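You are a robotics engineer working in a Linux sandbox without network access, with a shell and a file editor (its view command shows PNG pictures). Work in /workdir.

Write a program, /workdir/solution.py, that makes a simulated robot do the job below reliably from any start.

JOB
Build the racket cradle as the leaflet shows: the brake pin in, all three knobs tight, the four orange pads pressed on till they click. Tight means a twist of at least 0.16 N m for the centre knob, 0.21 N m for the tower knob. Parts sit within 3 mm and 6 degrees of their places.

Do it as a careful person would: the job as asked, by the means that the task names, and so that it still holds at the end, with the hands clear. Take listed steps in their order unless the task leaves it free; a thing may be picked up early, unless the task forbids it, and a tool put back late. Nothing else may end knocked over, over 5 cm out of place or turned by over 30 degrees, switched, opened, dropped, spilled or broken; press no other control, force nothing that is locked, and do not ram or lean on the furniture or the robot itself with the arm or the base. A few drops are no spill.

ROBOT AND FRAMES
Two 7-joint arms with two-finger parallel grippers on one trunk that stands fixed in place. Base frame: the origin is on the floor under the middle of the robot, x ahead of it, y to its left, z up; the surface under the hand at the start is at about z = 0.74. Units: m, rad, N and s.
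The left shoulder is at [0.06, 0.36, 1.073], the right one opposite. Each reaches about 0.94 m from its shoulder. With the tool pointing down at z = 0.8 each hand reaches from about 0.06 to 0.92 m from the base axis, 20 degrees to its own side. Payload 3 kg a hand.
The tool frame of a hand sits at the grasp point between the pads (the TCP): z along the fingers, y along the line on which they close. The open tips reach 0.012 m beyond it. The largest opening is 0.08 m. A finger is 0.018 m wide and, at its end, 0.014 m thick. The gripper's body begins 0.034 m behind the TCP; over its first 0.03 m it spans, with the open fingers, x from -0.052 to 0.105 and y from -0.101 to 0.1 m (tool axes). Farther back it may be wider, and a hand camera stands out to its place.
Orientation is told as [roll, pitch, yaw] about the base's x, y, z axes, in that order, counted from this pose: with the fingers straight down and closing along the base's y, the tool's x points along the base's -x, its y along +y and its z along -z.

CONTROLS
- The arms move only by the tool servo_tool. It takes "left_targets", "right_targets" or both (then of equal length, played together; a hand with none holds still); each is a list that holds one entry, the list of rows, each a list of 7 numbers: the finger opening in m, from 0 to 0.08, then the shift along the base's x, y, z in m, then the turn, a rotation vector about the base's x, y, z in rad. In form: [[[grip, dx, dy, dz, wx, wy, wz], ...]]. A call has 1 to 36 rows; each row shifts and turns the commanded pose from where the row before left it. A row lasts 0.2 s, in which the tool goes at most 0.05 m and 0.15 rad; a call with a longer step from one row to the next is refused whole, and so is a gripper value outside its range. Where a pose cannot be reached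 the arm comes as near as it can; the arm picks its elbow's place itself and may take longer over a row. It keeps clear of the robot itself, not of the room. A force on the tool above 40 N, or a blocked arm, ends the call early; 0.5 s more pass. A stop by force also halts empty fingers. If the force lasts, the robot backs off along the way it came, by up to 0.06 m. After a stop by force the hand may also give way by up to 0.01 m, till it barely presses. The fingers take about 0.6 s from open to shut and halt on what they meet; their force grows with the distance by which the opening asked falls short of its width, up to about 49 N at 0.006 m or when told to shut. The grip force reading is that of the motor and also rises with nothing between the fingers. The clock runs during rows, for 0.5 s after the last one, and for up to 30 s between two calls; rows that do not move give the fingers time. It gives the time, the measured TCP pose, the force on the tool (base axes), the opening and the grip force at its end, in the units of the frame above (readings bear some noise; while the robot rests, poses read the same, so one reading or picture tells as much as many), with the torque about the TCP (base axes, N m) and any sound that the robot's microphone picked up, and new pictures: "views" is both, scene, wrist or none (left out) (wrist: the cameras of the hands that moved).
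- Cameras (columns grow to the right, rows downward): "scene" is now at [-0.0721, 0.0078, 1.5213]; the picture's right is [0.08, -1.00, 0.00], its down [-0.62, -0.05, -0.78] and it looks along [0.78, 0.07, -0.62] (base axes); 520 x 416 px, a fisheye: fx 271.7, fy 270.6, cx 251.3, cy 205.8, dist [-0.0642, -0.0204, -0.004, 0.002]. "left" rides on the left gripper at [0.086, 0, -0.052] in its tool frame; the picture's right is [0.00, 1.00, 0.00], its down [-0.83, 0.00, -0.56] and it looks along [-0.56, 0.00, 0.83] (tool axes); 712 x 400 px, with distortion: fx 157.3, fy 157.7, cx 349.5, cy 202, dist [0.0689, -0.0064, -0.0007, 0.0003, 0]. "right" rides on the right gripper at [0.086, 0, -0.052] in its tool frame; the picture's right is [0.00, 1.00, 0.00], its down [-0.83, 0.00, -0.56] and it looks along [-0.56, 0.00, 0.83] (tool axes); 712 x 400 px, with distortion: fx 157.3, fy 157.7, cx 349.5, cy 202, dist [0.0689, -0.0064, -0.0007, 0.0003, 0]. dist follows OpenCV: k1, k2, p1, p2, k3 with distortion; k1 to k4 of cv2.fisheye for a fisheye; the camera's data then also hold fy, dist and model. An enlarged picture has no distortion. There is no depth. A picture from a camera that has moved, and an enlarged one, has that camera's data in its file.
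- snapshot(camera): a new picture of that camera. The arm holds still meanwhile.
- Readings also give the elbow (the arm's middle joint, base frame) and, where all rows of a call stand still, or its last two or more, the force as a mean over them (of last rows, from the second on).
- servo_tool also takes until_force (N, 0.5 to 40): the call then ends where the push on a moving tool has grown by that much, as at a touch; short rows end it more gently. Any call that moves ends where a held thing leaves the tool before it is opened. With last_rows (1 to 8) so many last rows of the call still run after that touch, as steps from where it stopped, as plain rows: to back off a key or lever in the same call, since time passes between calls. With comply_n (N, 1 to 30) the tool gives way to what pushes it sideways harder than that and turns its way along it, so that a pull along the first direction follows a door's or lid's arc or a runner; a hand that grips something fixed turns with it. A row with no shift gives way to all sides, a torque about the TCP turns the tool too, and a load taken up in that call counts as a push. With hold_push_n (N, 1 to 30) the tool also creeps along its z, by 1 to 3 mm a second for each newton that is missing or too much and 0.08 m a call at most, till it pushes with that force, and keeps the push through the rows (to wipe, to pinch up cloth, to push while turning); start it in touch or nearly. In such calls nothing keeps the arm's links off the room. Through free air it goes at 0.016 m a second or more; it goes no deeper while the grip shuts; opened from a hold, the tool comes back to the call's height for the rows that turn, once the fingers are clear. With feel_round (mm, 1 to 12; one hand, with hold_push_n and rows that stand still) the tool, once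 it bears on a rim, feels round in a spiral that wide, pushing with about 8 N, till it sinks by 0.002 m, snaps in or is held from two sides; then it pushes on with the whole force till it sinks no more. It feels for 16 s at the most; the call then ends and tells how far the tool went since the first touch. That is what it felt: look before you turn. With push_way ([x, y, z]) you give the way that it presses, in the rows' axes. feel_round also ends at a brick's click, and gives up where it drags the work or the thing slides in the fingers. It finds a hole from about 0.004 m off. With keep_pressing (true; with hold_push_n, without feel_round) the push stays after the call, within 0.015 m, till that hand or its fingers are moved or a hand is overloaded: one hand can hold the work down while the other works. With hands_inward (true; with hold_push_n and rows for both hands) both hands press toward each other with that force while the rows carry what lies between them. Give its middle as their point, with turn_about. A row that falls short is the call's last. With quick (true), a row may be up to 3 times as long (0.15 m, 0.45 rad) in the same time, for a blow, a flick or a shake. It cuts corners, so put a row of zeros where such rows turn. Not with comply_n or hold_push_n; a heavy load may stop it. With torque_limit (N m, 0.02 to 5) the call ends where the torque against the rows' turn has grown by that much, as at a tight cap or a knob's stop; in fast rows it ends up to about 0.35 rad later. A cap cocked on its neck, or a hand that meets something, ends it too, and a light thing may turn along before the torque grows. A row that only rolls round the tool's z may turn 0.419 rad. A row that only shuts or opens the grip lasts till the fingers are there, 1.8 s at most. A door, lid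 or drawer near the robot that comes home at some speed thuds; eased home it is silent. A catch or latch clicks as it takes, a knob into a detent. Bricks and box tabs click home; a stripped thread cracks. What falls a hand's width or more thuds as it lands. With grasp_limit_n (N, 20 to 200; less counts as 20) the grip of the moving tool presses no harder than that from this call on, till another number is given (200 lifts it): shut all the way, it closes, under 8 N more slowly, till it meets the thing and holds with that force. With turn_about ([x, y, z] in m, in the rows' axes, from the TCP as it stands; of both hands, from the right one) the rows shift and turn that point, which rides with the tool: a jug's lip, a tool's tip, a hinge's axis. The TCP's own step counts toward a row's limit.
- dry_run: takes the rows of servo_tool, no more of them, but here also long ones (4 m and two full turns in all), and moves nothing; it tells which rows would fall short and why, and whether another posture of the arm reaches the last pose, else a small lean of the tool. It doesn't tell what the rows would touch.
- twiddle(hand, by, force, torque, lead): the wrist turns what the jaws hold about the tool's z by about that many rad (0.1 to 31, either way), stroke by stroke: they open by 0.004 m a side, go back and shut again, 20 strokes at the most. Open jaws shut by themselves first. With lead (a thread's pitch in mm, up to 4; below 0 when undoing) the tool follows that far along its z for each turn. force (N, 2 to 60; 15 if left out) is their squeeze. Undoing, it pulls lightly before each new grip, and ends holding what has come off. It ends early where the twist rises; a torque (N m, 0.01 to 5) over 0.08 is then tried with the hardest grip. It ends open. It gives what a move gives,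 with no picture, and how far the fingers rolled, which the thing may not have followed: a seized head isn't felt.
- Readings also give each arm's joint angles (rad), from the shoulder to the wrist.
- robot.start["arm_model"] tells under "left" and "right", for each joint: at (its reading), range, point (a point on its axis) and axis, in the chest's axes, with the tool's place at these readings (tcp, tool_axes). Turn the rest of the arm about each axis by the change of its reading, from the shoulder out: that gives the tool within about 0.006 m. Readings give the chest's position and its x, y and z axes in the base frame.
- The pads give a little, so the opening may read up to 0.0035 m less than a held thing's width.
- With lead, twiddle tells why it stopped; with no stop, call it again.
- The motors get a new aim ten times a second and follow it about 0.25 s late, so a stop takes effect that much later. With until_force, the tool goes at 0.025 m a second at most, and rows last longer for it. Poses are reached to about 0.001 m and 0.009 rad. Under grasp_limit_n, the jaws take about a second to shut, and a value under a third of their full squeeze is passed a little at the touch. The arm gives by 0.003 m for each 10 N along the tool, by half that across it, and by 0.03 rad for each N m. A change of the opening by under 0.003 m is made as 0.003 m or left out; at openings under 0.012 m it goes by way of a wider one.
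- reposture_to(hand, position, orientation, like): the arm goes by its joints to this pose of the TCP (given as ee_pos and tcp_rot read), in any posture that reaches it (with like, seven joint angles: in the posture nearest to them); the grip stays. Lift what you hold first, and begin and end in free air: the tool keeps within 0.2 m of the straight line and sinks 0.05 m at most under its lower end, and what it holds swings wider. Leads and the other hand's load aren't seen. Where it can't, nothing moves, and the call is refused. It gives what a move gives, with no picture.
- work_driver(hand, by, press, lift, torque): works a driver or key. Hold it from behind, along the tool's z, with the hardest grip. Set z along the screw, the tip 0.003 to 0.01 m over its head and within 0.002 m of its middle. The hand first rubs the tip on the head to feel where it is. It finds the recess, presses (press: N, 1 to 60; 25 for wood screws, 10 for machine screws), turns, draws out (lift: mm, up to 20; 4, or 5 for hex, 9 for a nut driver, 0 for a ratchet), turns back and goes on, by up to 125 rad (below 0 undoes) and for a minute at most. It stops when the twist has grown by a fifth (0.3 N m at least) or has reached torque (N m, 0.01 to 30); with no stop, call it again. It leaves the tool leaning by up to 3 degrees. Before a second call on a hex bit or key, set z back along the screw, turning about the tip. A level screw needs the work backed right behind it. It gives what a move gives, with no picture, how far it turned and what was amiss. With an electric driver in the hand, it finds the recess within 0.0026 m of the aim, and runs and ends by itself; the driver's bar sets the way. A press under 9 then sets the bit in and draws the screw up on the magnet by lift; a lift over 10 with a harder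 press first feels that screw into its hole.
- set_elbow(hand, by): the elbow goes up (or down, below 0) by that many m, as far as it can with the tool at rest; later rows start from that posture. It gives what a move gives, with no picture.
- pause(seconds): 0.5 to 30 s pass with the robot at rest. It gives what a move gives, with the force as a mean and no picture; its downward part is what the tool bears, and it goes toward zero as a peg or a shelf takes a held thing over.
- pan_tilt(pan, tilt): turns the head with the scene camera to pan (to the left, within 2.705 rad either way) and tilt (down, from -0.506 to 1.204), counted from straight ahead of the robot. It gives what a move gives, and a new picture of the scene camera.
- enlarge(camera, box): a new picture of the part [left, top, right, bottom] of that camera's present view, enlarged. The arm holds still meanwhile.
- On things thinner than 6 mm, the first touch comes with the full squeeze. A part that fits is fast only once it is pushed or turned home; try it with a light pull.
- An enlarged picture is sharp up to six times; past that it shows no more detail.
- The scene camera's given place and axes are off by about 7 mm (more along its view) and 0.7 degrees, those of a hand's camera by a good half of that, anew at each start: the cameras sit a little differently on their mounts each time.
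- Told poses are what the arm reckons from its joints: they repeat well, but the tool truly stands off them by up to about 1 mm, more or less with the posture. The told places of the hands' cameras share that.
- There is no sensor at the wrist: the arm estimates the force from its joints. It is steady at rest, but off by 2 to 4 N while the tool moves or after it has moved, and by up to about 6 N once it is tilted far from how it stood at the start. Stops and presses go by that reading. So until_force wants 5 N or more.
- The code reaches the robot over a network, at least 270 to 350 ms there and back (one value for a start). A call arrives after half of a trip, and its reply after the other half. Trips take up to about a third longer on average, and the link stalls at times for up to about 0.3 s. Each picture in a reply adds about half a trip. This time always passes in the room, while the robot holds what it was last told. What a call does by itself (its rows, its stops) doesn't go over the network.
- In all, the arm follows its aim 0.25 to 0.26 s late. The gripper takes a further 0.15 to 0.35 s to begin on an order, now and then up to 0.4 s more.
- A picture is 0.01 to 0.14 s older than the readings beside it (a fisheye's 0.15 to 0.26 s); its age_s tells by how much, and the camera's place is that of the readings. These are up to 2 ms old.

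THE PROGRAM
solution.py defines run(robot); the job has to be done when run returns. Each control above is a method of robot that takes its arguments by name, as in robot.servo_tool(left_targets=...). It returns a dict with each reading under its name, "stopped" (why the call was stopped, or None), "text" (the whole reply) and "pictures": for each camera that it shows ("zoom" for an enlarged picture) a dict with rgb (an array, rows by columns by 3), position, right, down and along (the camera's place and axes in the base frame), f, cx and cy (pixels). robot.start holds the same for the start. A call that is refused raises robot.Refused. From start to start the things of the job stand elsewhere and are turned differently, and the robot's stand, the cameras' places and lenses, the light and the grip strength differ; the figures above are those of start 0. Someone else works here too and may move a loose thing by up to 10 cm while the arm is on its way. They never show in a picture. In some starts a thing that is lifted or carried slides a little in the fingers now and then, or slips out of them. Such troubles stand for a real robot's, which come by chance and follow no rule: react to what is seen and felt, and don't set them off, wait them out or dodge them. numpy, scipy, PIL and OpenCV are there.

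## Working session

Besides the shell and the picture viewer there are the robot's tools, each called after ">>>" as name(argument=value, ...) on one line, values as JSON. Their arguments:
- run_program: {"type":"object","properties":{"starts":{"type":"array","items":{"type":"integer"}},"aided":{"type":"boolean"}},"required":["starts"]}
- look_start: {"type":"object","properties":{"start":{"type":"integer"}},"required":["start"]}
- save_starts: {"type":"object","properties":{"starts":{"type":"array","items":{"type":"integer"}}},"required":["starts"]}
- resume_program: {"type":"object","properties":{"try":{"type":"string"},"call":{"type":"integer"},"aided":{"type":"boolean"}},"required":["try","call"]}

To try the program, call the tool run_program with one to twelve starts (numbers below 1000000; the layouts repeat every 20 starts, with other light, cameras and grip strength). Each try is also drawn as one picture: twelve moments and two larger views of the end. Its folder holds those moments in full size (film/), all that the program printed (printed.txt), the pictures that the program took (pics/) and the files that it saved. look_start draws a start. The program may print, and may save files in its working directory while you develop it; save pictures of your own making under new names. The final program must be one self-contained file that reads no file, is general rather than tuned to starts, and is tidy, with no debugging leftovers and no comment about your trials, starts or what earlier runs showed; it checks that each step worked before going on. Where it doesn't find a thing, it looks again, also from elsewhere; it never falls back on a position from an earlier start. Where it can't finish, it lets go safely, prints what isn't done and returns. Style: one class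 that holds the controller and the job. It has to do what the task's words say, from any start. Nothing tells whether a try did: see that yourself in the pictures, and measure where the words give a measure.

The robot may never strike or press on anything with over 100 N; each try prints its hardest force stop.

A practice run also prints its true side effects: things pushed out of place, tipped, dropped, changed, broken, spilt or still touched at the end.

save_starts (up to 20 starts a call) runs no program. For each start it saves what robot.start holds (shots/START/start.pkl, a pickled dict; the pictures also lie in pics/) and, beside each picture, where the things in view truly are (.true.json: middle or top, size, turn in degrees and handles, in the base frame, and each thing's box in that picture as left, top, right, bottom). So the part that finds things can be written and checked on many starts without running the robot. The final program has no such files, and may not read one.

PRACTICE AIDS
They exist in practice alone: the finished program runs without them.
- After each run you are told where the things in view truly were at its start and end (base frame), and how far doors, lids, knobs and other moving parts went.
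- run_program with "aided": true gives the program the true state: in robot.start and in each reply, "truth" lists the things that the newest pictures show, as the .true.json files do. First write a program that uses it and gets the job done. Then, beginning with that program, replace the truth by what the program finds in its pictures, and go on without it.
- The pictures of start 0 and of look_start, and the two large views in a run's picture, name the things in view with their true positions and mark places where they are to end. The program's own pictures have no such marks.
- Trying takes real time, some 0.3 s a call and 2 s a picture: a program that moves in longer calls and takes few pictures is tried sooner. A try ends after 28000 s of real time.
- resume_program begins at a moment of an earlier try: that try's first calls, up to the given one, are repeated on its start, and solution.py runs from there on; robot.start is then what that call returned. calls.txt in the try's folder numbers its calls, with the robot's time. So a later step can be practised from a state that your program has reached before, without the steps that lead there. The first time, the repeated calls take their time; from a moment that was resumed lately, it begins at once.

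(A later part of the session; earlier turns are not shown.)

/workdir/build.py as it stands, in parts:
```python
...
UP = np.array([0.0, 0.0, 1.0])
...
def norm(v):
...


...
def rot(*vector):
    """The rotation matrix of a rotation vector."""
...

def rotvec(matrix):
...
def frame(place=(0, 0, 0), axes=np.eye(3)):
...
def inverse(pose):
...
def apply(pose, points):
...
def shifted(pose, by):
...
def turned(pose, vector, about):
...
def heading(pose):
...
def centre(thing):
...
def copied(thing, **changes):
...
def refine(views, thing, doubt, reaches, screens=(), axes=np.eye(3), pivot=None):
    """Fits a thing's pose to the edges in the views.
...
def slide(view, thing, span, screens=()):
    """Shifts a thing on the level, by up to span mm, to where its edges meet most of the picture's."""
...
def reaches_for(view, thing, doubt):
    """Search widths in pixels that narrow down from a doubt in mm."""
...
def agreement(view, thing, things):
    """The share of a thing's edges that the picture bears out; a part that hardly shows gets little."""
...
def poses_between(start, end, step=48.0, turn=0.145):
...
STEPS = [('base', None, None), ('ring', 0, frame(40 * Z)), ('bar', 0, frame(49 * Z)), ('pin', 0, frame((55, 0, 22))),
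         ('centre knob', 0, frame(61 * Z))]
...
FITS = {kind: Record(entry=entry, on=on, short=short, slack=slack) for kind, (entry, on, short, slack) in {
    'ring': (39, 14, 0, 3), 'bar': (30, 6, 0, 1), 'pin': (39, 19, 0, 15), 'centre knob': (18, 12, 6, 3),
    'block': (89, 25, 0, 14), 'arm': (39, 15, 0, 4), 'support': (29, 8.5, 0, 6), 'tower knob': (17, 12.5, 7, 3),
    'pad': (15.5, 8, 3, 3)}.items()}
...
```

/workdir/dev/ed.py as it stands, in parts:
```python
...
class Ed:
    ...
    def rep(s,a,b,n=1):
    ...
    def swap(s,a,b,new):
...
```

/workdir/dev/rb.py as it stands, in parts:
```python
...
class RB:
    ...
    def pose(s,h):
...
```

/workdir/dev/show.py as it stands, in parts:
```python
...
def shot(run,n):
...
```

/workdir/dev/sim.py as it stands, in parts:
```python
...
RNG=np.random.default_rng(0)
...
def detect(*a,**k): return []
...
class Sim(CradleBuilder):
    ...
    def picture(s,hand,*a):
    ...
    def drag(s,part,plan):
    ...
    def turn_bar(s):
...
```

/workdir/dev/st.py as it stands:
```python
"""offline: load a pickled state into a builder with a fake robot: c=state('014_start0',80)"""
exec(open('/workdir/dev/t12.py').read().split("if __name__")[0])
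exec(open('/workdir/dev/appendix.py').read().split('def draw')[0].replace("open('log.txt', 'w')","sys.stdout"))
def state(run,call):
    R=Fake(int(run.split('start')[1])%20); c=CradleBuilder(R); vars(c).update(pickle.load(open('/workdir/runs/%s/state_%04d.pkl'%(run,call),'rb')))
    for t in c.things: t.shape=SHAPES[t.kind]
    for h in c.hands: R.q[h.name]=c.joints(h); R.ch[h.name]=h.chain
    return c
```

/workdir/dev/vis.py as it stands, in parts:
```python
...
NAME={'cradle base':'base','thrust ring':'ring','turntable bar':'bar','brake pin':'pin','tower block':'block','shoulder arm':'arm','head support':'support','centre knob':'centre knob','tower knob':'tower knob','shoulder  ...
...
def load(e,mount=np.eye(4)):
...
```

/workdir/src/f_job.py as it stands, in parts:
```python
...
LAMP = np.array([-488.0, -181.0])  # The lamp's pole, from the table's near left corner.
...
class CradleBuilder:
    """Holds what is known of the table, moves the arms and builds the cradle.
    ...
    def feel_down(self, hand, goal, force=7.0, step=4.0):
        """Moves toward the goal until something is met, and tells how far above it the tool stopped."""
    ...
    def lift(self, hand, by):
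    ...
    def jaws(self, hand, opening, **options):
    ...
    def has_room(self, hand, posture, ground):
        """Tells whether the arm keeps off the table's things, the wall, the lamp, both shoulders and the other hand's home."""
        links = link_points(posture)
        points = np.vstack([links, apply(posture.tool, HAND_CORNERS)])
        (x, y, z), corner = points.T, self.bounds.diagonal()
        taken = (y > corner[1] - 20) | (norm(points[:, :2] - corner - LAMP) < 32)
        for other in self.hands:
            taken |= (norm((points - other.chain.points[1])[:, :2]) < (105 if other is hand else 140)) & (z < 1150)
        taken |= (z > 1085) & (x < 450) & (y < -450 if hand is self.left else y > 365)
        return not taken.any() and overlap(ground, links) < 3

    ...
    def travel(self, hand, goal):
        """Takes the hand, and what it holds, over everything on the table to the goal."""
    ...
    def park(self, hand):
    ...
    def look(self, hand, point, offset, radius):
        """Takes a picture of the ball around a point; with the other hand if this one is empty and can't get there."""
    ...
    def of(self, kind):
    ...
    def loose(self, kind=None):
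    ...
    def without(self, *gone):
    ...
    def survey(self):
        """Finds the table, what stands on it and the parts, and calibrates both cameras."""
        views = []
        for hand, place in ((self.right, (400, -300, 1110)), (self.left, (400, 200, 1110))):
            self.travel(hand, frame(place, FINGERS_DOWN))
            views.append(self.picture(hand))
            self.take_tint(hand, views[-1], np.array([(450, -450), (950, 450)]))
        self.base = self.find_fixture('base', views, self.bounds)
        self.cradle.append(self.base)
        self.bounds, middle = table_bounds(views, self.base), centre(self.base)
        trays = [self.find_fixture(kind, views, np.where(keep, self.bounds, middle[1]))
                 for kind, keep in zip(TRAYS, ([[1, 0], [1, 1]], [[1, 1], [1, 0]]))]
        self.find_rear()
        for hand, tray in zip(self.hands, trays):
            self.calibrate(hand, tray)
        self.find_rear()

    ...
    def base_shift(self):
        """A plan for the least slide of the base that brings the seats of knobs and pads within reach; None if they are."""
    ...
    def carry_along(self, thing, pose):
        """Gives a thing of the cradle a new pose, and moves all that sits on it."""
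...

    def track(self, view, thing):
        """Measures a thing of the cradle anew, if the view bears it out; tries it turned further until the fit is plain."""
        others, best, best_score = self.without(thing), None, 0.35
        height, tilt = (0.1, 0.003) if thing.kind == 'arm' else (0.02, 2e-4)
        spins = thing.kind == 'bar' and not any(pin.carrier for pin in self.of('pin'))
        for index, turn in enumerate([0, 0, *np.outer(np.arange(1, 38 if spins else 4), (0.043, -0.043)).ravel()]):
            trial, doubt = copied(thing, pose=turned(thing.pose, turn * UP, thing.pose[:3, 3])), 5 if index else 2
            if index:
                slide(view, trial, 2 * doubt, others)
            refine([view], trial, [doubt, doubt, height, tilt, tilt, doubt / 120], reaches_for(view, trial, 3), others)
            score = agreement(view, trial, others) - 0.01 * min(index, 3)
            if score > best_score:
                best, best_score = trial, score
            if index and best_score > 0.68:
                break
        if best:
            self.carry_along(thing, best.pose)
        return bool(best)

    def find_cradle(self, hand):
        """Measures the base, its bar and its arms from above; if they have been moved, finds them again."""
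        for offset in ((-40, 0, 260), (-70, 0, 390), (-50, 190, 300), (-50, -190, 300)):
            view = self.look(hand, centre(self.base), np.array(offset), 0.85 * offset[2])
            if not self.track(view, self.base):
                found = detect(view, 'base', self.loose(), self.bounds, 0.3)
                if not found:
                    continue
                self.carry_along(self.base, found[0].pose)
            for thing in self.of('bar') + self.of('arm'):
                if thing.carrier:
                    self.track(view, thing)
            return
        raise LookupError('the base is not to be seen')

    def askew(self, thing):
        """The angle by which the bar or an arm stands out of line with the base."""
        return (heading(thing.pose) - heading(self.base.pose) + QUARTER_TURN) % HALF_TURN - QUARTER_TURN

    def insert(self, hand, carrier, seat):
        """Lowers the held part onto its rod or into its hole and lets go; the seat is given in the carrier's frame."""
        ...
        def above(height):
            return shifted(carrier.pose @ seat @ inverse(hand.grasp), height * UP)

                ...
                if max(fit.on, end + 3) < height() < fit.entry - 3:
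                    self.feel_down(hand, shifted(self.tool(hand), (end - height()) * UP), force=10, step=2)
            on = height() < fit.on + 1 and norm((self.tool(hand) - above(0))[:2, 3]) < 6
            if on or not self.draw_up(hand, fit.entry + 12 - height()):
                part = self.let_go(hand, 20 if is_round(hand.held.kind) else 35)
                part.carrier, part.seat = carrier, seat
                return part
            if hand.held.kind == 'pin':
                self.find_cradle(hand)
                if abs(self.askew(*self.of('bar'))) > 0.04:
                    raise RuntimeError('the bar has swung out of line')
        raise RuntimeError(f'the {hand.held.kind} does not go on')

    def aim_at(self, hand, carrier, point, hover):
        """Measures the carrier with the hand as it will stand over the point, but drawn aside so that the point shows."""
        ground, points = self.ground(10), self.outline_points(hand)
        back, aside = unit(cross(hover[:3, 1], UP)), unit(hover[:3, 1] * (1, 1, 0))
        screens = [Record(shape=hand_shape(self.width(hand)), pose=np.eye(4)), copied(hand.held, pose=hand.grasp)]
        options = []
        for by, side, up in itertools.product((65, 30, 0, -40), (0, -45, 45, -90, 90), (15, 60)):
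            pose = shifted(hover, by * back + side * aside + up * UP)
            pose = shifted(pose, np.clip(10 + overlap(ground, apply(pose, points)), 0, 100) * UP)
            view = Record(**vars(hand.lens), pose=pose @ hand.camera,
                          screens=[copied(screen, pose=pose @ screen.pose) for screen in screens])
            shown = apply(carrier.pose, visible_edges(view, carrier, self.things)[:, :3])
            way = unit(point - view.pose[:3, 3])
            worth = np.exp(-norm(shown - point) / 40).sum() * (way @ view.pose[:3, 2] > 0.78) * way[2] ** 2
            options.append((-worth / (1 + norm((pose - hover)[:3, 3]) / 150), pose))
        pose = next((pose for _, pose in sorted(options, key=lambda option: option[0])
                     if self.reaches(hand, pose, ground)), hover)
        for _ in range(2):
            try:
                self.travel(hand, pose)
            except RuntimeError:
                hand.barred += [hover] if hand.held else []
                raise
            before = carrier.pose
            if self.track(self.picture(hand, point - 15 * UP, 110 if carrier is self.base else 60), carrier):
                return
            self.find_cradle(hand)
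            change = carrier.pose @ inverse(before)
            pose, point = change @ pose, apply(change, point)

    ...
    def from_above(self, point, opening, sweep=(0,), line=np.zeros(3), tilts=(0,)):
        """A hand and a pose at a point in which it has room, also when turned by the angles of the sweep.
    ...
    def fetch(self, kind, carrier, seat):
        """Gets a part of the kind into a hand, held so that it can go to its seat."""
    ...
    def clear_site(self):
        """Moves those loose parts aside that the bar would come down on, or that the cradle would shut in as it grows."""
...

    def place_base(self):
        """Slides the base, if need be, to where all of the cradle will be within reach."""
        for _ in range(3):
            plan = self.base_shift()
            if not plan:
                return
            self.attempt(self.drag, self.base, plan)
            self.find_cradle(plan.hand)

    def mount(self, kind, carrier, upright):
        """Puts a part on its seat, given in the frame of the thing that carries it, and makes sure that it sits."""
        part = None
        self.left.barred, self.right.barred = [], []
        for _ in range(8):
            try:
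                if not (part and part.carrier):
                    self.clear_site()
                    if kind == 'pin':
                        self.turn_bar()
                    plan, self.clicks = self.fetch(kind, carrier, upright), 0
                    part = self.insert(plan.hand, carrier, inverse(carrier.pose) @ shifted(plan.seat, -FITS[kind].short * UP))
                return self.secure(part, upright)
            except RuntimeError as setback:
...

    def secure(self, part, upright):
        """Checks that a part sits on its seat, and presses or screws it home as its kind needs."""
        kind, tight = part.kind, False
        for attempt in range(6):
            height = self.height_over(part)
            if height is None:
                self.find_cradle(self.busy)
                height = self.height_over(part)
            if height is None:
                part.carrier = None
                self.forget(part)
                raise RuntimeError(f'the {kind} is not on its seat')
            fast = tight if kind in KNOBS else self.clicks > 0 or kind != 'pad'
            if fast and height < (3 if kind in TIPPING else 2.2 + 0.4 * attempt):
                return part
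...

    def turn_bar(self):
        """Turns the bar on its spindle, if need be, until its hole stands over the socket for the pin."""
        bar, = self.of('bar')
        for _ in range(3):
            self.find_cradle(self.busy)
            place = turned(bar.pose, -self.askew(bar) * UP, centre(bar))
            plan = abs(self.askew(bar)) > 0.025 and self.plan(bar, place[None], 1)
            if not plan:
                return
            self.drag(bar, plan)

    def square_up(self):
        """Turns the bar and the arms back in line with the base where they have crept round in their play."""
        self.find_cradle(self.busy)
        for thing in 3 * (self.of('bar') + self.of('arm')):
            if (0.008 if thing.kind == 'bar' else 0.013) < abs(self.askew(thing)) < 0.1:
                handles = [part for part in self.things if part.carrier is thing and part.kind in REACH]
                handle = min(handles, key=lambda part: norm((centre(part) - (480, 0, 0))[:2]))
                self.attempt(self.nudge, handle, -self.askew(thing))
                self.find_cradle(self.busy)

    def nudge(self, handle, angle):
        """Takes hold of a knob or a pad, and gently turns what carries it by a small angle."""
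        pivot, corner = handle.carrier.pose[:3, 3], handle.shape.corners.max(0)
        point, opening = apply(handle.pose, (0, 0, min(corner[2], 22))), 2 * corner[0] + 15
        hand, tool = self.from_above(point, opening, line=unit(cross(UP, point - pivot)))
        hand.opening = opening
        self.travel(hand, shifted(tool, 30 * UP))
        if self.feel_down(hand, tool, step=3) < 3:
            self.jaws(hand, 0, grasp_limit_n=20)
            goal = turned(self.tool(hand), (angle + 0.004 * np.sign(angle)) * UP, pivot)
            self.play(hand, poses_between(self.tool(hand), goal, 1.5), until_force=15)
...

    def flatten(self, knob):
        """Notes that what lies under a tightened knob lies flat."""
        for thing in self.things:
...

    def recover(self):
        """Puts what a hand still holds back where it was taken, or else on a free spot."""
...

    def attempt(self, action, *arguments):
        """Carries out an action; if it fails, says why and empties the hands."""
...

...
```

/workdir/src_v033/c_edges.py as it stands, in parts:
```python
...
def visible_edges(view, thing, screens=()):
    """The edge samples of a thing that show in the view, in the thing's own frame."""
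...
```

```bash
cd /workdir; export OMP_NUM_THREADS=1 OPENBLAS_NUM_THREADS=1; cat > dev/t34.py <<'EOF'
"""tracking the bar with and without a rocking degree of freedom"""
exec(open('/workdir/dev/show.py').read().split("if __name__")[0])
import collections
def track(view,thing,others,rock,starts):
    best,best_score=None,0.35
    turns=[(0,0,0),(0,0,0)]+[(0,r,0) for r in starts]+[(0,0,t) for t in np.outer(np.arange(1,4),(0.043,-0.043)).ravel()]
    for index,turn in enumerate(turns):
        trial,doubt=copied(thing,pose=thing.pose@frame(axes=rot(*turn))),5 if index==1 or turn[2] else 2
        if doubt>2: slide(view,trial,2*doubt,others)
        refine([view],trial,[doubt,doubt,0.02,2e-4,rock,doubt/120],reaches_for(view,trial,3),others,thing.pose[:3,:3],thing.pose[:3,3] if rock>1e-3 else None)
        score=agreement(view,trial,others)-0.01*min(index,3)
        if score>best_score: best,best_score=trial,score
        if index and best_score>0.68: break
    return best,best_score
rows=collections.defaultdict(list)
for run in sys.argv[1:]:
    d='/workdir/runs/'+run; S=pickle.load(open(d+'/shots.pkl','rb')); ref=None
    for i,e in enumerate(S):
        n=sum(c for k,p,s,c in e['things']); tag=e['tag'].split('/')[-1]
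        bar=[p for k,p,s,c in e['things'] if k=='bar' and c]
        if bar and tag=='find_cradle' and n==4: ref=frame(bar[0][:3,3],rot(0,0,heading(bar[0])))
        if ref is None or n>10 or tag not in('aim_at','height_over') or n<5 and not(e['held'] and e['held'][0][0]=='block'): continue
        zs=[(apply(inverse(ref),np.array(t['centre'])*1e3)) for t in e['truth'] if NAME.get(t['name'])=='block' and .82<t['centre'][2]<.832]
        true=np.mean([-(z[2]-37)/z[0] for z in zs]) if zs else np.nan
        v=shot(run,i); v.screens+=v.held
        old=[t for t in v.things if t.kind=='bar'][0]; th=copied(old,pose=ref)
        others=[t for t in v.things if t is not old]
        for t in others:
            if t.kind in('block','arm','support') and t.carrier: t.pose=ref@inverse(old.pose)@t.pose
        line=''
        for name,rock,starts in(('old',2e-4,()),('dof',.01,()),('starts',.01,(.018,-.018))):
            b,s=track(v,th,others,rock,starts)
            if b is None: rows[name,abs(true)>.008].append((9,9,9,0)); line+=' | none'; continue
            D=inverse(ref)@b.pose; r=rotvec(D[:3,:3])
            rows[name,abs(true)>.008].append((norm(D[:2,3]),abs(r[2])*57.3,abs(r[1]-true)*57.3,s)); line+=' | %.1f %.1f y%.1f t%.1f s%.2f'%(D[0,3],D[1,3],r[2]*57.3,r[1]*57.3,s)
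        if abs(true)>.008: print(run[9:],i,tag[:4],'true %.1f'%(true*57.3),line)
for k,r in sorted(rows.items()):
    A=np.array(r); print(k,len(A),'med',np.nanmedian(A,0).round(2),'max',np.nanmax(A,0).round(2),'min score %.2f'%A[:,3].min())
EOF
python dev/t34.py 034_start78 034_start60 034_start64 034_start79 034_start61 033_start47 033_start49 033_start35 033_start56
```

```text
78 54 heig true 0.8  | 0.8 -0.4 y0.6 t0.0 s0.41 | -0.9 -0.8 y0.3 t1.3 s0.72 | -0.9 -0.6 y0.2 t1.3 s0.73
78 55 heig true 0.8  | 0.8 -1.0 y0.1 t0.0 s0.37 | -0.7 0.1 y0.1 t1.2 s0.70 | -0.8 -0.1 y0.3 t1.2 s0.71
78 56 heig true 0.8  | 2.7 -0.0 y-0.4 t0.0 s0.50 | -0.8 -0.5 y0.3 t1.1 s0.83 | -0.8 -0.5 y0.3 t1.1 s0.83
78 58 heig true 0.8  | 1.0 -3.0 y2.4 t0.0 s0.39 | -0.8 -0.7 y0.3 t1.2 s0.73 | -0.8 -0.6 y0.2 t1.3 s0.70
78 59 heig true 0.8  | none | -1.0 -0.1 y0.2 t1.2 s0.65 | -1.0 -0.3 y0.3 t1.3 s0.66
78 68 heig true 0.8  | 0.8 -3.2 y2.8 t0.0 s0.78 | -0.6 0.1 y0.3 t1.0 s0.85 | -0.6 0.1 y0.3 t1.0 s0.85
78 69 heig true 0.8  | 0.6 1.2 y-0.8 t0.0 s0.55 | -0.7 0.5 y0.4 t1.0 s0.81 | -0.7 0.5 y0.4 t1.0 s0.81
78 74 aim_ true 0.8  | 0.8 -0.6 y-0.1 t0.0 s0.70 | -0.6 -0.4 y0.1 t0.8 s0.91 | -0.6 -0.4 y0.1 t0.8 s0.91
78 83 heig true 0.8  | 1.2 -0.6 y0.9 t0.0 s0.53 | 0.3 -0.3 y0.2 t1.0 s0.59 | 0.3 -0.3 y0.2 t1.0 s0.59
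78 88 aim_ true 0.8  | 2.2 0.5 y0.2 t0.0 s0.75 | 1.4 0.4 y0.1 t0.5 s0.79 | 1.4 0.4 y0.1 t0.5 s0.79
60 58 heig true 1.2  | 1.0 0.5 y0.3 t0.0 s0.42 | -0.4 0.2 y-0.1 t1.1 s0.69 | -0.4 0.2 y-0.1 t1.1 s0.69
60 63 aim_ true 1.2  | -0.2 0.2 y0.2 t0.0 s0.78 | -0.4 0.2 y0.2 t0.3 s0.79 | -0.4 0.2 y0.2 t0.3 s0.79
60 72 heig true 1.0  | 0.7 0.0 y0.7 t0.0 s0.55 | -0.2 -0.0 y0.2 t0.9 s0.64 | -0.2 -0.0 y0.2 t0.9 s0.64
60 77 aim_ true 1.0  | 0.7 0.7 y0.3 t0.0 s0.80 | -0.1 0.8 y0.3 t0.6 s0.82 | -0.1 0.8 y0.3 t0.6 s0.82
64 53 heig true 1.1  | 0.9 -0.5 y0.4 t0.0 s0.47 | -0.7 -0.6 y-0.1 t1.3 s0.83 | -0.7 -0.6 y-0.1 t1.3 s0.83
64 58 aim_ true 1.1  | 1.5 -0.6 y-0.3 t0.0 s0.84 | -0.2 -0.5 y-0.2 t0.9 s0.93 | -0.2 -0.5 y-0.2 t0.9 s0.93
64 67 heig true 0.8  | -0.1 -0.8 y0.7 t0.0 s0.64 | -0.9 -0.5 y0.0 t1.0 s0.70 | -0.9 -0.5 y0.0 t1.0 s0.70
64 72 aim_ true 0.8  | 0.3 0.9 y0.3 t0.0 s0.68 | -0.5 0.8 y0.2 t0.5 s0.74 | -0.5 0.8 y0.2 t0.5 s0.74
79 65 heig true 0.8  | -0.5 0.2 y0.3 t0.0 s0.55 | -1.4 0.1 y-0.0 t0.7 s0.85 | -1.4 0.1 y-0.0 t0.7 s0.85
79 70 aim_ true 0.8  | -0.6 -0.2 y0.0 t0.0 s0.86 | -0.7 -0.2 y0.0 t0.2 s0.85 | -0.7 -0.2 y0.0 t0.2 s0.85
47 54 heig true 1.1  | 1.5 -4.5 y3.1 t0.0 s0.72 | -0.3 1.3 y-0.6 t1.3 s0.82 | -0.3 1.3 y-0.6 t1.3 s0.82
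47 55 heig true 1.1  | 2.1 -13.3 y4.3 t0.0 s0.59 | -0.1 -0.4 y0.2 t1.2 s0.85 | -0.1 -0.4 y0.2 t1.2 s0.85
47 60 aim_ true 1.1  | -0.0 -1.4 y-0.6 t0.0 s0.77 | -0.2 -1.0 y-0.3 t0.9 s0.83 | -0.2 -1.0 y-0.3 t0.9 s0.83
47 62 aim_ true 1.1  | 0.7 -0.4 y-0.1 t0.0 s0.86 | 0.1 -0.3 y-0.0 t0.9 s0.89 | 0.1 -0.3 y-0.0 t0.9 s0.89
47 71 heig true 1.1  | 1.0 0.7 y0.4 t0.0 s0.63 | 0.1 0.6 y0.0 t0.9 s0.72 | 0.1 0.6 y0.0 t0.9 s0.72
47 76 aim_ true 1.1  | 0.4 -0.5 y-0.3 t0.0 s0.80 | 0.2 -0.3 y-0.2 t0.6 s0.80 | 0.2 -0.3 y-0.2 t0.6 s0.80
49 66 heig true 1.1  | 1.5 -5.7 y3.2 t0.0 s0.75 | -0.4 -0.3 y-0.3 t1.2 s0.83 | -0.4 -0.3 y-0.3 t1.2 s0.83
49 67 heig true 1.1  | 0.7 -0.2 y-0.4 t0.0 s0.47 | -1.0 0.5 y-0.4 t1.3 s0.75 | -1.0 0.5 y-0.4 t1.3 s0.75
49 72 aim_ true 1.1  | 0.1 0.9 y0.1 t0.0 s0.54 | -0.9 0.9 y-0.1 t1.1 s0.77 | -0.9 0.9 y-0.1 t1.1 s0.77
49 81 heig true 1.0  | 1.3 0.4 y0.4 t0.0 s0.73 | 0.3 0.3 y0.0 t0.9 s0.81 | 0.3 0.3 y0.0 t0.9 s0.81
49 86 aim_ true 1.0  | 0.9 0.0 y0.1 t0.0 s0.78 | 0.7 0.0 y0.1 t0.7 s0.80 | 0.7 0.0 y0.1 t0.7 s0.80
35 73 heig true 1.2  | 1.5 0.1 y0.3 t0.0 s0.72 | 0.7 -0.0 y-0.2 t0.9 s0.81 | 0.7 -0.0 y-0.2 t0.9 s0.81
35 78 aim_ true 1.2  | 2.4 0.7 y-0.1 t0.0 s0.77 | 1.7 0.8 y-0.1 t0.6 s0.78 | 1.7 0.8 y-0.1 t0.6 s0.78
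('dof', False) 97 med [0.64 0.13 0.16 0.78] max [1.78 1.54 0.91 0.92] min score 0.60
('dof', np.True_) 33 med [0.75 0.18 0.24 0.8 ] max [1.84 0.61 0.88 0.93] min score 0.59
('old', False) 97 med [0.65 0.13 0.   0.78] max [3.14 1.39 0.4  0.92] min score 0.53
('old', np.True_) 33 med [1.22 0.38 0.96 0.68] max [13.45  9.    9.    0.86] min score 0.00
('starts', False) 97 med [0.64 0.13 0.16 0.78] max [1.78 1.54 0.91 0.92] min score 0.60
('starts', np.True_) 33 med [0.79 0.18 0.24 0.8 ] max [1.84 0.61 0.88 0.93] min score 0.59
```

```bash
cd /workdir; export OMP_NUM_THREADS=1 OPENBLAS_NUM_THREADS=1; n=$(grep -n "finds no way" runs/034_start77/log.txt | head -1 | cut -d: -f1); sed -n $((n-28)),$((n+30))p runs/034_start77/log.txt | grep -v "TRUE\|> track\|picture\|notice" | cut -c1-215
```

```text
  > secure bar(414.9 1.3 789.3 | yaw 113.9 lean 0.4) s0.84 (0.0 0.0 49.0 | yaw 0.0 lean 0.0)
    > height_over bar(414.9 1.3 789.3 | yaw 113.9 lean 0.4) s0.84
      #131 t225 servo_t r 2  (379.6 -4.5 916.8 | yaw 113.8 slant 0.6) w59.0 F[-2, -1, -2] Tz-0.05 q3 0.10 ey-290  
      < track True base(414.0 1.9 740.0 | yaw 113.8 lean 0.0) s0.75 
    < height_over -0.74 bar(414.3 2.5 789.0 | yaw 113.9 lean 0.3) s0.84 
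  < secure bar(414.3 2.5 789.0 | yaw 113.9 lean 0.3) s0.84 
< mount bar(414.3 2.5 789.0 | yaw 113.9 lean 0.3) s0.84 cpu 4.9
> mount pin base(414.0 1.9 740.0 | yaw 113.8 lean 0.0) s0.75 (55.0 0.0 22.0 | yaw 0.0 lean 0.0)
  === STEP 2 pin resume at call 133 cpu 31
  > clear_site
  > turn_bar
    > find_cradle right
      #134 t230 servo_t r 3  (357.0 66.9 963.9 | yaw 104.9 slant 17.6) w59.0 F[-1, -1, -2] Tz-0.03 q3 0.17 ey-250  
      < track True base(414.4 1.4 740.0 | yaw 113.9 lean 0.0) s0.75 
      < track True bar(414.8 2.0 789.0 | yaw 113.9 lean 0.3) s0.84 
    > askew bar(414.8 2.0 789.0 | yaw 113.9 lean 0.3) s0.84
    < askew 0.00 
    > askew bar(414.8 2.0 789.0 | yaw 113.9 lean 0.3) s0.84
    < askew 0.00 
  > fetch pin base(414.4 1.4 740.0 | yaw 113.9 lean 0.0) s0.75 (55.0 0.0 22.0 | yaw 0.0 lean 0.0)
    > search pin
    > inspect right pin(344.6 -428.1 757.0 | yaw 140.6 lean 90.0) s0.56
      ! RuntimeError the right arm finds no way
    ! RuntimeError the right arm finds no way
  > recover
  > clear_site
  > turn_bar
    > find_cradle right
      < track True base(414.5 1.4 740.0 | yaw 113.8 lean 0.0) s0.75 
      < track True bar(414.8 2.0 789.0 | yaw 113.9 lean 0.3) s0.84 
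    > askew bar(414.8 2.0 789.0 | yaw 113.9 lean 0.3) s0.84
    < askew 0.00 
    > askew bar(414.8 2.0 789.0 | yaw 113.9 lean 0.3) s0.84
    < askew 0.00 
  > fetch pin base(414.5 1.4 740.0 | yaw 113.8 lean 0.0) s0.75 (55.0 0.0 22.0 | yaw 0.0 lean 0.0)
    > search pin
    > inspect right pin(344.6 -428.1 757.0 | yaw 140.6 lean 90.0) s0.56
      #139 t238 repostu r 0  (453.1 -423.0 882.5 | yaw -60.2 slant 0.1) w59.0 F[-1, 0, -1] Tz0.01 q3 -0.04 ey-371  
      #140 t240 servo_t r 2  (453.6 -423.3 854.8 | yaw -60.0 slant 0.1) w59.0 F[-1, -1, 0] Tz0.09 q3 -0.04 ey-374  
      #143 t243 servo_t r 4  (389.4 -507.4 854.5 | yaw -29.5 slant 0.6) w59.0 F[0, 0, 0] Tz0.02 q3 -0.19 ey-390  
    < inspect pin(343.7 -427.4 759.1 | yaw 136.3 lean 92.1) s0.57 pin(343.7 -427.4 757.2 | yaw 136.3 lean 90.1) s0.56 cpu 1.8
    > rearrange pin(343.7 -427.4 759.1 | yaw 136.3 lean 92.1) s0.57 arr(24, 4, 4)
      > stopover pin(343.7 -427.4 759.1 | yaw 136.3 lean 92.1) s0.57 fn
      < stopover plan[right c2.40 take(360.2 -410.1 763.8 | yaw 46.2 slant 22.9) w8 o22 early1.1 seat(426.8 -216.3 749.0 | yaw -0.0 lean 90.0)] cpu 1.9
      > put_down pin(343.7 -427.4 759.1 | yaw 136.3 lean 92.1) s0.57 plan[right c2.40 take(360.2 -410.1 763.8 | yaw 46.2 slant 22.9) w8 o22 early1.1 seat(426.8 -216.3 749.0 | yaw -0.0 lean 90.0)]
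        > take pin(343.7 -427.4 759.1 | yaw 136.3 lean 92.1) s0.57 plan[right c2.40 take(360.2 -410.1 763.8 | yaw 46.2 slant 22.9) w8 o22 early1.1 seat(426.8 -216.3 749.0 | yaw -0.0 lean 90.0)]
          > grip pin(343.7 -427.4 759.1 | yaw 136.3 lean 92.1) s0.57 plan[right c2.40 take(360.2 -410.1 763.8 | yaw 46.2 slant 22.9) w8 o22 early1.1 seat(426.8 -216.3 749.0 | yaw -0.0 lean 90.0)]
```

```bash
cd /workdir; cp -r src src_v034; sed -n 90,200p dev/appendix.py; grep -n "mount\|assemble\|square_up\|find_cradle\|attempt\|place_base" dev/sim.py
```

```text
    def picture(self, hand, *a, **k):
        v = super().picture(hand, *a, **k)
        v.n, v.hand, v.width, v.tint, v.call, v.truth = len(self.shots), hand.name, self.width(hand), hand.tint, Dev.count, self.last.get('truth')
        tag = '/'.join(f.name for f in traceback.extract_stack() if f.name not in ('wrapped', 'picture', 'run', 'build', 'look', 'mount') and 'solution' in f.filename)
        self.pending = v, tag
        say('#%d picture %d' % (Dev.count, v.n), tag)
        if v.truth:
            now = {(t['name'].split()[-1], tuple(np.round(np.array(t['centre']) * 1000).astype(int).tolist()), int(t['yaw']), int(t['tilt'])) for t in v.truth if 'centre' in t}
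            if getattr(Dev, 'truths', None) and now - Dev.truths: say('TRUE', '; '.join('%s %s y%d t%d' % t for t in now - Dev.truths))
            Dev.truths = getattr(Dev, 'truths', set()) | now
        return v

    def mount(self, kind, *a, **k):
        self.flush()
        n = sum(bool(t.carrier) for t in self.things)
        state = {k: v for k, v in vars(self).items() if k not in ('robot', 'last', 'pending')}
        state['readings'] = {k: v for k, v in self.readings.items() if k not in ('pictures', 'truth')}
        pickle.dump(state, open('state_%04d.pkl' % Dev.count, 'wb'))
        say('=== STEP', n, kind, 'resume at call', Dev.count, 'cpu %.0f' % time.process_time())
        if STOP_AFTER is not None and n >= STOP_AFTER:
            raise LookupError('dev stop')
        return super().mount(kind, *a, **k)

    def survey(self):
        if self.robot.start['clock'] > 1:
            import glob
            def miss(f):
                r = pickle.load(open(f, 'rb'))['readings']
                return sum(np.abs(np.subtract(r[k], self.robot.start[k])).sum() for k in ('left_joint angles', 'right_joint angles')) + abs(r['clock'] - self.robot.start['clock']) / 1000
            RESUME = min(glob.glob('/workdir/runs/*_%s/state_*.pkl' % os.getcwd().split('_')[-1])[::-1], key=miss)
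            say('resumed from', RESUME, miss(RESUME))
            self.last_seen, self.blanks = {k: [] for k in PARTS}, {k: [] for k in PARTS}
            vars(self).update(pickle.load(open(RESUME, 'rb')))
            self.readings.update(self.robot.start)
            Dev.count = int(RESUME[-8:-4])
            for t in self.things: t.shape = SHAPES[t.kind]
            for h in self.hands: h.bias = getattr(h, 'bias', np.zeros(3))
            self.clicks = 0
            for t in self.things:
                if t.kind in TIPPING and t.carrier and getattr(t, 'seat', None) is None:
                    x = np.sign(apply(inverse(t.carrier.pose), t.pose[:3, 3])[0])
                    t.seat = frame((160 * x, 0, 62 if t.kind == 'arm' else 72), rot(0, 0, 0 if x > 0 else np.pi))
            for t in self.of('tower knob'):
                if t.carrier: self.flatten(t)
            return
        super().survey()
        for h in self.hands: say('mount', h.name, np.round(h.mount[:3, 3], 2), np.round(rotvec(h.mount[:3, :3]) * 1000, 1), h.tint)
        say('bounds', self.bounds.round().tolist())
        for t in self.things: say('  found', short(t))


def traced(name):
    f = getattr(Dev, name)

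    @functools.wraps(f)
    def wrapped(self, *a, **k):
        say('>', name, *[short(x) for x in a])
        DEPTH[0] += 1
        t = time.process_time()
        try:
            r = f(self, *a, **k)
        except Exception as e:
            say('!', type(e).__name__, e)
            raise
        finally:
            DEPTH[0] -= 1
        after = [short(x) for x in a if isinstance(x, Record) and hasattr(x, 'kind')] if name in AFTER else []
        if name == 'measure_grasp': after = [ps(self.tool(a[0]) @ a[0].grasp), 'in tool', np.round(a[0].grasp[:3, 3], 2), np.round(np.degrees(rotvec(a[0].grasp[:3, :3] @ FINGERS_DOWN)), 1), 'bias', np.round(a[0].bias, 1)]
        if name == 'gauge_grasp': after = ['bias', np.round(a[0].bias, 2), 'in tool', np.round(a[0].grasp[:3, 3], 2)]
        if r is not None or after or time.process_time() - t > 1:
            say('<', name, '' if r is None else short(r), *after, 'cpu %.1f' % (time.process_time() - t) if time.process_time() - t > 1 else '')
        return r
    setattr(Dev, name, wrapped)


AFTER = ('inspect', 'track', 'height_over', 'take')
QUIET = set('missing credible sure take_tint assemble attempt foreseen touches outlets plan viewpoint access cost_of in_reach free_places withdraw arrive draw_up check_hold has_room reaches legs route swing_to call tool joints width play move feel_down lift jaws ground posture_for outline_points routes picture hand_near of loose without effort new_hand carry_along steps build travel look flush survey free_spots'.split())
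for _name in [n for n in dir(CradleBuilder) if not n.startswith('_') and n not in QUIET and callable(getattr(CradleBuilder, n)) and not isinstance(vars(CradleBuilder).get(n), staticmethod)]:
    traced(_name)


def run(robot):
    dev = Dev(robot)
    try:
        dev.build()
    except Exception:
        say(traceback.format_exc())
        print(traceback.format_exc()[-700:])
    dev.flush()
    for t in dev.things: say('  end', short(t))
    import resource
    print('calls', Dev.count, 'clock %.0f' % dev.readings['clock'], 'cpu %.0f' % time.process_time(), 'MB', resource.getrusage(0).ru_maxrss // 1000)
71:    def mount(s,kind,*a):
74:        return CradleBuilder.mount(s,kind,*a)
76:    def square_up(s):
78:        CradleBuilder.square_up(s)
```

```bash
cd /workdir; cat dev/sim.py | cut -c1-220
```

```text
"""offline planning simulation: sim.py layouts seeds [v] ; vision is stubbed, motion follows the IK"""
exec(open('/workdir/dev/st.py').read())
import collections, traceback
RNG=np.random.default_rng(0)
def slide(*a,**k): pass
def refine(views,thing,doubt,*a,**k): pass
def agreement(*a): return .8
def shown_share(*a): return .5
def detect(*a,**k): return []
def find_hole_end(*a): pass
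def edge_support(*a): return 1,1
def rate(views,thing,things): thing.score=.8; return .8
def settle(views,thing,things,doubt=3):
    thing.true=getattr(thing,'true',thing.pose)
    thing.pose=shifted(turned(thing.true,RNG.normal(0,.004,3),centre(thing)),RNG.normal(0,.6,3)); thing.score=.8; return .8
class Robot(Fake):
    want=0; w={'left':80,'right':80}
    def servo_tool(s,**a):
        h='left' if 'left_targets' in a else 'right'; r=Fake.servo_tool(s,**a)
        r[h+'_gripper_width']=max(r[h+'_gripper_width'],s.want/1e3)
        if a.get('until_force',0)>20: r['heard']='snap'
        return r
    def twiddle(s,hand,**a): return dict(s.reply(hand),text='torque asked for')
class Sim(CradleBuilder):
    verbose=False
    def note(s,*a):
        s.notes.append(' '.join(short(x) for x in a))
        if s.verbose: print('   ',s.notes[-1])
    def picture(s,hand,*a):
        s.pics+=1; return Record(screens=[None],pose=s.tool(hand)@hand.camera,f=500)
    def notice(s,*a):
        for t in s.loose(): t.score=.8
        if s.dropped: s.things.append(s.dropped); s.dropped=None
    def measure_grasp(s,hand,gauge=None):
        if gauge: return
        hand.grasp=shifted(hand.grasp,RNG.normal(0,.3,3)*(1,0,1))
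        if s.step==s.drop_step and hand.held.kind!='bar':
            s.drop_step=None; p=hand.held; hand.held=None; s.robot.want=0
            a,b=p.pose[:3,3],s.tool(hand)[:3,3]; at=a+RNG.uniform(0,1)*(b-a); s.last_seen[p.kind].append(at)
            s.dropped=s.scatter(p,at,120,True); s.note('DROP',p); raise RuntimeError('dev slip')
    def height_over(s,part,*a):
        part.pose=part.carrier.pose@part.seat; CradleBuilder.height_over(s,part,*a); part.pose=part.carrier.pose@part.seat; return 0.0
    def scatter(s,p,at,far,tumble):
        others=s.without(p); H=height_map(others); F=height_map([t for t in others if t.kind in TRAYS])
        for _ in range(500):
            d=RNG.normal(size=2); spot=at[:2]+unit(d)*far*np.sqrt(RNG.uniform())
            rests=[r for r,_ in p.shape.rests if p.kind!='pin' or abs(r[2,2])<.01]
            axes=rot(0,0,RNG.uniform(0,6.28))@rests[RNG.integers(len(rests))] if tumble else rot(0,0,RNG.uniform(-.5,.5))@p.pose[:3,:3]
            T=resting(p.shape,axes,spot,others); pts=apply(T,p.shape.skin)
            if overlap(widened(H,2),pts)<.5 and (pts[:,:2]>s.bounds[0]).all() and (pts[:,:2]<s.bounds[1]).all():
                p.pose=p.true=T; break
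        p.score=.8; return p
    def grip(s,part,plan,*a,**k):
        s.robot.want=plan.grip.width
        if s.verbose: s.note('take',part,plan)
        return CradleBuilder.grip(s,part,plan,*a,**k)
    def let_go(s,hand,*a):
        s.robot.want=0; p=CradleBuilder.let_go(s,hand,*a)
        if apply(p.pose,p.shape.corners)[:,2].min()<TABLE+20 and p.kind!='pin':
            ups=np.vstack([r[2]@likenesses(p.kind)[:,:3,:3] for r,_ in p.shape.rests]); up=ups[(ups@p.pose[2,:3]).argmax()]
            p.pose=resting(p.shape,rot(*swing(p.pose[:3,:3]@up,UP))@p.pose[:3,:3],centre(p),s.without(p))
        p.true=p.pose; return p
    def put_down(s,part,plan,*a,**k):
        s.note('put',part,plan.hand,plan.seat); s.puts+=1; return CradleBuilder.put_down(s,part,plan,*a,**k)
    def drag(s,part,plan):
        s.note('drag',part,plan); s.puts+=100; CradleBuilder.drag(s,part,plan); part.true=part.pose; s.robot.want=0
    def inspect(s,hand,part):
        if s.step==s.move_step:
            s.move_step=None; s.scatter(part,centre(part),100,False); s.note('MOVE',part)
        return CradleBuilder.inspect(s,hand,part)
    def mount(s,kind,*a):
        s.step+=1
        if s.verbose: print('step',s.step,kind)
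        return CradleBuilder.mount(s,kind,*a)
    def survey(s): pass
    def square_up(s):
        for t in s.of('bar')+s.of('arm'): s.carry_along(t,turned(t.pose,RNG.choice([-.03,.03])*UP,t.pose[:3,3]))
        CradleBuilder.square_up(s)
    def nudge(s,h,a):
        CradleBuilder.nudge(s,h,a); t=h.carrier; s.carry_along(t,turned(t.pose,a*UP,t.pose[:3,3]))
    def turn_bar(s):
        if not getattr(s,'spun',0):
            s.spun=1; t,=s.of('bar'); t.pose=turned(t.pose,RNG.uniform(-.4,.4)*UP,t.pose[:3,3])
        CradleBuilder.turn_bar(s)
        if abs(s.askew(*s.of('bar')))>.025: print('bar not turned back')
def make(layout,seed):
    global RNG; RNG=np.random.default_rng(seed*100+layout)
    f=sorted(glob.glob('/workdir/runs/02[34]_start%d/state_*.pkl'%layout))[0]
    R=Robot(layout); c=Sim(R); vars(c).update(pickle.load(open(f,'rb')))
    for t in c.things: t.shape=SHAPES[t.kind]
    for h in c.hands: R.q[h.name]=c.joints(h); R.ch[h.name]=h.chain; c.readings.update(R.reply(h.name))
    fresh=Sim(R)
    for h,g in zip(c.hands,fresh.hands): h.home=g.home; [setattr(h,k,v) for k,v in vars(g).items() if not hasattr(h,k)]
    c.bounds[1,1]=np.clip(c.bounds[0,1]+1330,c.bounds[1,1]-30,c.bounds[1,1]+120)
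    if layout==17 and c.of('leaflet')[0].pose[0,3]<500: c.of('leaflet')[0].pose=frame((700,-100,740))
    c.cradle=[c.base]; c.notes=[]; c.pics=c.puts=0; c.step=-1; c.dropped=None
    c.move_step=RNG.integers(16) if seed else None; c.drop_step=RNG.integers(16) if seed%2==0 and seed else None
    c.absent=[k for k in PARTS for _ in range(SHAPES[k].count-len(c.of(k)))]
    for k in c.absent: c.things.append(c.scatter(thing_of(k,np.eye(4)),centre(c.of(TRAYS[k not in TIPPING])[0]),130,False))
    return c
def one(a):
    global print
    import builtins
    c=make(*a); t=time.process_time(); out=[]
    print=lambda *x: (out.append(' '.join(map(str,x))),Sim.verbose and builtins.print(*x))
    try: c.build()
    except Exception: out.append(traceback.format_exc()[-600:])
    print=builtins.print
    ok=out[-1]=='The cradle is built.'; cnt=collections.Counter(o.replace('; trying again','').split('. Not done')[0] for o in out if 'dev slip' not in o and o!='The cradle is built.')
    return ok,'%d/%d %s cpu%.0f calls%s puts%d %s %s %s'%(*a,'ok' if ok else 'FAIL@%d'%c.step,time.process_time()-t,c.robot.n,c.puts,c.absent or '',dict(cnt) or '','' if ok else [n for n in c.notes if n[:4] in('MOVE','DR
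if __name__=='__main__':
    rng=lambda s:[i for a in s.split(',') for i in (range(int(a.split('-')[0]),int(a.split('-')[-1])+1))]
    jobs=[tuple(map(int,a.split('/'))) for a in sys.argv[1].split(',')] if '/' in sys.argv[1] else [(l,s) for s in rng(sys.argv[2]) for l in rng(sys.argv[1])]; Sim.verbose='v' in sys.argv[3:]
    import multiprocessing as mp
    res=[]
    for ok,line in (map(one,jobs) if len(jobs)==1 else mp.Pool(2).imap(one,jobs)):
        res.append(ok)
        if not('q' in sys.argv[3:] and ok and '{' not in line): print(line[:420],flush=True)
    print(sum(res),'of',len(res))
```

```bash
cd /workdir; export OMP_NUM_THREADS=1 OPENBLAS_NUM_THREADS=1; cat > /tmp/e.py <<'EOF'
exec(open('/workdir/dev/ed.py').read())
with Ed('f_job') as e:
    e.rep("corner - LAMP) < 32)","corner - LAMP) < 60)")
    e.rep('''        """Finds the table, what stands on it and the parts, and calibrates both cameras."""
        views = []
''','''        """Finds the table, what stands on it and the parts, and calibrates both cameras."""
        self.things, views = [], []
''')
    e.rep('''        self.cradle.append(self.base)
''','''        self.cradle = [self.base]
''')
    e.swap("    def track(self","    def askew(self",'''    def track(self, view, thing):
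        """Measures a thing of the cradle anew, if the view bears it out; tries it turned further until the fit is plain.

        The bar rocks a little while one of its ends bears more than the other.
        """
        others, best, best_score = self.without(thing), None, 0.35
        play = {'base': (0.02, 2e-4, 2e-4), 'bar': (0.02, 2e-4, 0.01), 'arm': (0.1, 0.003, 0.003)}[thing.kind]
        spins = thing.kind == 'bar' and not any(pin.carrier for pin in self.of('pin'))
        pivot, axes = thing.pose[:3, 3], thing.pose[:3, :3]
        for index, turn in enumerate([0, 0, *np.outer(np.arange(1, 38 if spins else 4), (0.043, -0.043)).ravel()]):
            trial, doubt = copied(thing, pose=turned(thing.pose, turn * UP, pivot)), 5 if index else 2
            if index:
                slide(view, trial, 2 * doubt, others)
            refine([view], trial, [doubt, doubt, *play, doubt / 120], reaches_for(view, trial, 3), others, axes, pivot)
            score = agreement(view, trial, others) - 0.01 * min(index, 3)
            if score > best_score:
                best, best_score = trial, score
            if index and best_score > 0.68:
                break
        if best:
            self.carry_along(thing, best.pose)
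        return bool(best)

    def find_cradle(self):
        """Measures the base, its bar and its arms from above; if they have been moved, finds them again."""
        for offset in ((-40, 0, 260), (-70, 0, 390), (-50, 190, 300), (-50, -190, 300)):
            view = self.look(self.busy, centre(self.base), np.array(offset), 0.85 * offset[2])
            if not self.track(view, self.base):
                found = detect(view, 'base', self.loose(), self.bounds, 0.3)
                if not found:
                    continue
                self.carry_along(self.base, found[0].pose)
            for thing in self.of('bar') + self.of('arm'):
                if thing.carrier:
                    self.track(view, thing)
            return
        raise RuntimeError('the base is not to be seen')

''')
    e.rep("            return shifted(carrier.pose @ seat @ inverse(hand.grasp), height * UP)","            return carrier.pose @ frame(height * Z) @ seat @ inverse(hand.grasp)")
    e.rep('''            before = carrier.pose
            if self.track(self.picture(hand, point - 15 * UP, 110 if carrier is self.base else 60), carrier):
                return
''','''            before, view = carrier.pose, self.picture(hand, point - 15 * UP, 110 if carrier is self.base else 60)
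            if self.track(view, carrier) or len(visible_edges(view, carrier, self.things)) < 20:
                return
''')
    e.rep('''        """Measures the carrier with the hand as it will stand over the point, but drawn aside so that the point shows."""''',
          '''        """Measures the carrier with the hand as it will stand over the point, but drawn aside so that the point shows.

        Where the held part hides the carrier, its last measurement has to do.
        """''')
    e.swap("    def place_base(self","    def secure(self",'''    def place_base(self):
        """Slides the base, if need be, to where all of the cradle will be within reach."""
        for _ in range(3):
            self.find_cradle()
            plan = self.base_shift()
            if not plan:
                return
            self.attempt(self.drag, self.base, plan)

    def mount(self, kind, carrier, upright):
        """Puts a part on its seat, given in the frame of the thing that carries it, unless one is there; then secures it."""
        self.find_cradle()
        part = next((thing for thing in self.without(*self.cradle) if thing.carrier), None)
        if not part:
            self.clear_site()
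            if kind == 'pin':
                self.turn_bar()
            plan, self.clicks = self.fetch(kind, carrier, upright), 0
            part = self.insert(plan.hand, carrier, inverse(carrier.pose) @ shifted(plan.seat, -FITS[kind].short * UP))
        self.cradle.append(self.secure(part, upright))

''')
    e.swap("    def turn_bar(self","    def flatten(self",'''    def turn_bar(self):
        """Turns the bar on its spindle, if need be, until its hole stands over the socket for the pin."""
        bar, = self.of('bar')
        for _ in range(3):
            place = turned(bar.pose, -self.askew(bar) * UP, centre(bar))
            plan = abs(self.askew(bar)) > 0.025 and self.plan(bar, place[None], 1)
            if not plan:
                return
            self.drag(bar, plan)
            self.find_cradle()

    def square_up(self):
        """Turns the bar back in line with the base, by a tower knob, where it has crept round in the pin's play."""
        bar, = self.of('bar')
        for _ in range(3):
            self.find_cradle()
            angle, pivot = -self.askew(bar), bar.pose[:3, 3]
            if not 0.01 < abs(angle) < 0.1:
                return
            knob = min(self.of('tower knob'), key=lambda part: norm((centre(part) - (480, 0, 0))[:2]))
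            hand, tool = self.from_above(apply(knob.pose, 18 * Z), 47, line=bar.pose[:3, 1])
            hand.opening = 47
            self.travel(hand, shifted(tool, 30 * UP))
            if self.feel_down(hand, tool, step=3) < 3:
                self.jaws(hand, 0, grasp_limit_n=20)
                goal = turned(self.tool(hand), (angle + 0.002 * np.sign(angle)) * UP, pivot)
                self.play(hand, poses_between(self.tool(hand), goal, 1.5), until_force=15)
                self.jaws(hand, 47, grasp_limit_n=200)
            self.lift(hand, 30)

''')
    e.swap("    def attempt(self","def run(robot)",'''    def insist(self, action, *arguments):
        """Carries out an action; after a setback, empties the hands and begins it afresh."""
        self.left.barred, self.right.barred = [], []
        for _ in range(8):
            try:
                self.recover()
                return action(*arguments)
            except (RuntimeError, self.robot.Refused) as setback:
                print(f'Setback: {setback}.')
        raise LookupError('there were too many setbacks')

    def attempt(self, action, *arguments):
        """Carries out an action; if it fails, says why."""
        try:
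            action(*arguments)
        except Exception as trouble:
            print(f'Broke off: {trouble}.')

    def assemble(self):
        self.insist(self.survey)
        self.insist(self.place_base)
        for kind, carrier, seat in STEPS[len(self.cradle):]:
            self.insist(self.mount, kind, self.cradle[carrier], seat)
        self.square_up()

    def build(self):
        self.attempt(self.assemble)
        if self.busy:
            self.attempt(self.insist, lambda: self.park(self.busy))
        undone = self.doubts + [kind for kind, _, _ in STEPS[max(1, len(self.cradle)):]]
        print(f'Not done: {", ".join(undone)}.' if undone else 'The cradle is built.')


''')
    e.rep("            self.attempt(self.drag, self.base, plan)\n","            self.attempt(self.drag, self.base, plan)\n")
s=open('/workdir/src/f_job.py').read().replace("find_cradle(hand)","find_cradle()").replace("find_cradle(self.busy)","find_cradle()")
open('/workdir/src/f_job.py','w').write(s)
with Ed('dev/sim.py') as e:
    e.rep("""        s.step+=1
""","""        s.step=len(s.cradle)-1
""")
    e.swap("    def square_up(s):","    def turn_bar(s)","""    def square_up(s):
        for t in s.of('bar'): s.carry_along(t,turned(t.pose,RNG.choice([-.03,.03])*UP,t.pose[:3,3]))
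        CradleBuilder.square_up(s)
""")
    e.rep("s.spun=1; t,=s.of('bar')","s.spun=1; t,=s.of('bar')")
with Ed('dev/appendix.py') as e:
    e.rep("QUIET = set('missing","QUIET = set('insist askew missing")
    e.rep("'run', 'build', 'look', 'mount')","'run', 'build', 'look', 'mount', 'insist', 'attempt', 'assemble')")
EOF
python /tmp/e.py; grep -n "find_cradle" src/f_job.py; grep -n "def visible_edges" -A22 src/c_edges.py; grep -n "tower knob" src/b_models.py
```

```text
793:    def find_cradle(self):
843:                self.find_cradle()
877:            self.find_cradle()
1018:            self.find_cradle()
1026:        self.find_cradle()
1042:                self.find_cradle()
1056:                self.find_cradle()
1076:            self.find_cradle()
1082:            self.find_cradle()
46:def visible_edges(view, thing, screens=()):
47-    """The edge samples of a thing that show in the view, in the thing's own frame."""
48-    eye = view.pose[:3, 3]
49-    edges = facing_edges(thing.shape, apply(inverse(thing.pose), eye))
50-    edges = edges[in_picture(view, project(view, apply(thing.pose, edges[:, :3])), 4)]
51-    for screen in (*view.screens, *screens):
52-        to_thing, to_screen = centre(thing) - eye, centre(screen) - eye
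53-        spread = thing.shape.radius / norm(to_thing) + screen.shape.radius / norm(to_screen)
54-        if screen is not thing and len(edges) and norm(unit(to_thing) - unit(to_screen)) < 1.3 * spread:
55-            back = inverse(screen.pose)
56-            edges = edges[~hidden(screen.shape.solids, apply(back @ thing.pose, edges[:, :3]), apply(back, eye))]
57-    return edges
58-
59-
60-def sample(image, pixels):
61-    return cv2.remap(image, pixels.astype(np.float32), None, cv2.INTER_LINEAR, borderMode=cv2.BORDER_REPLICATE)
62-
63-
64-def projected_edges(view, pose, edges):
65-    """Edge samples as points in the room and as pixels, with the picture's directions along and across them."""
66-    points = apply(pose, edges[:, :3])
67-    pixels = project(view, points)
68-    along = unit(project(view, points + 0.1 * edges[:, 3:6] @ pose[:3, :3].T) - pixels)
114:          'centre knob': knob_shape('red', 19, 1), 'tower knob': knob_shape('black', 16, 2),
118:PARTS = ('bar', 'arm', 'block', 'centre knob', 'pad', 'tower knob', 'support', 'ring', 'pin')
```

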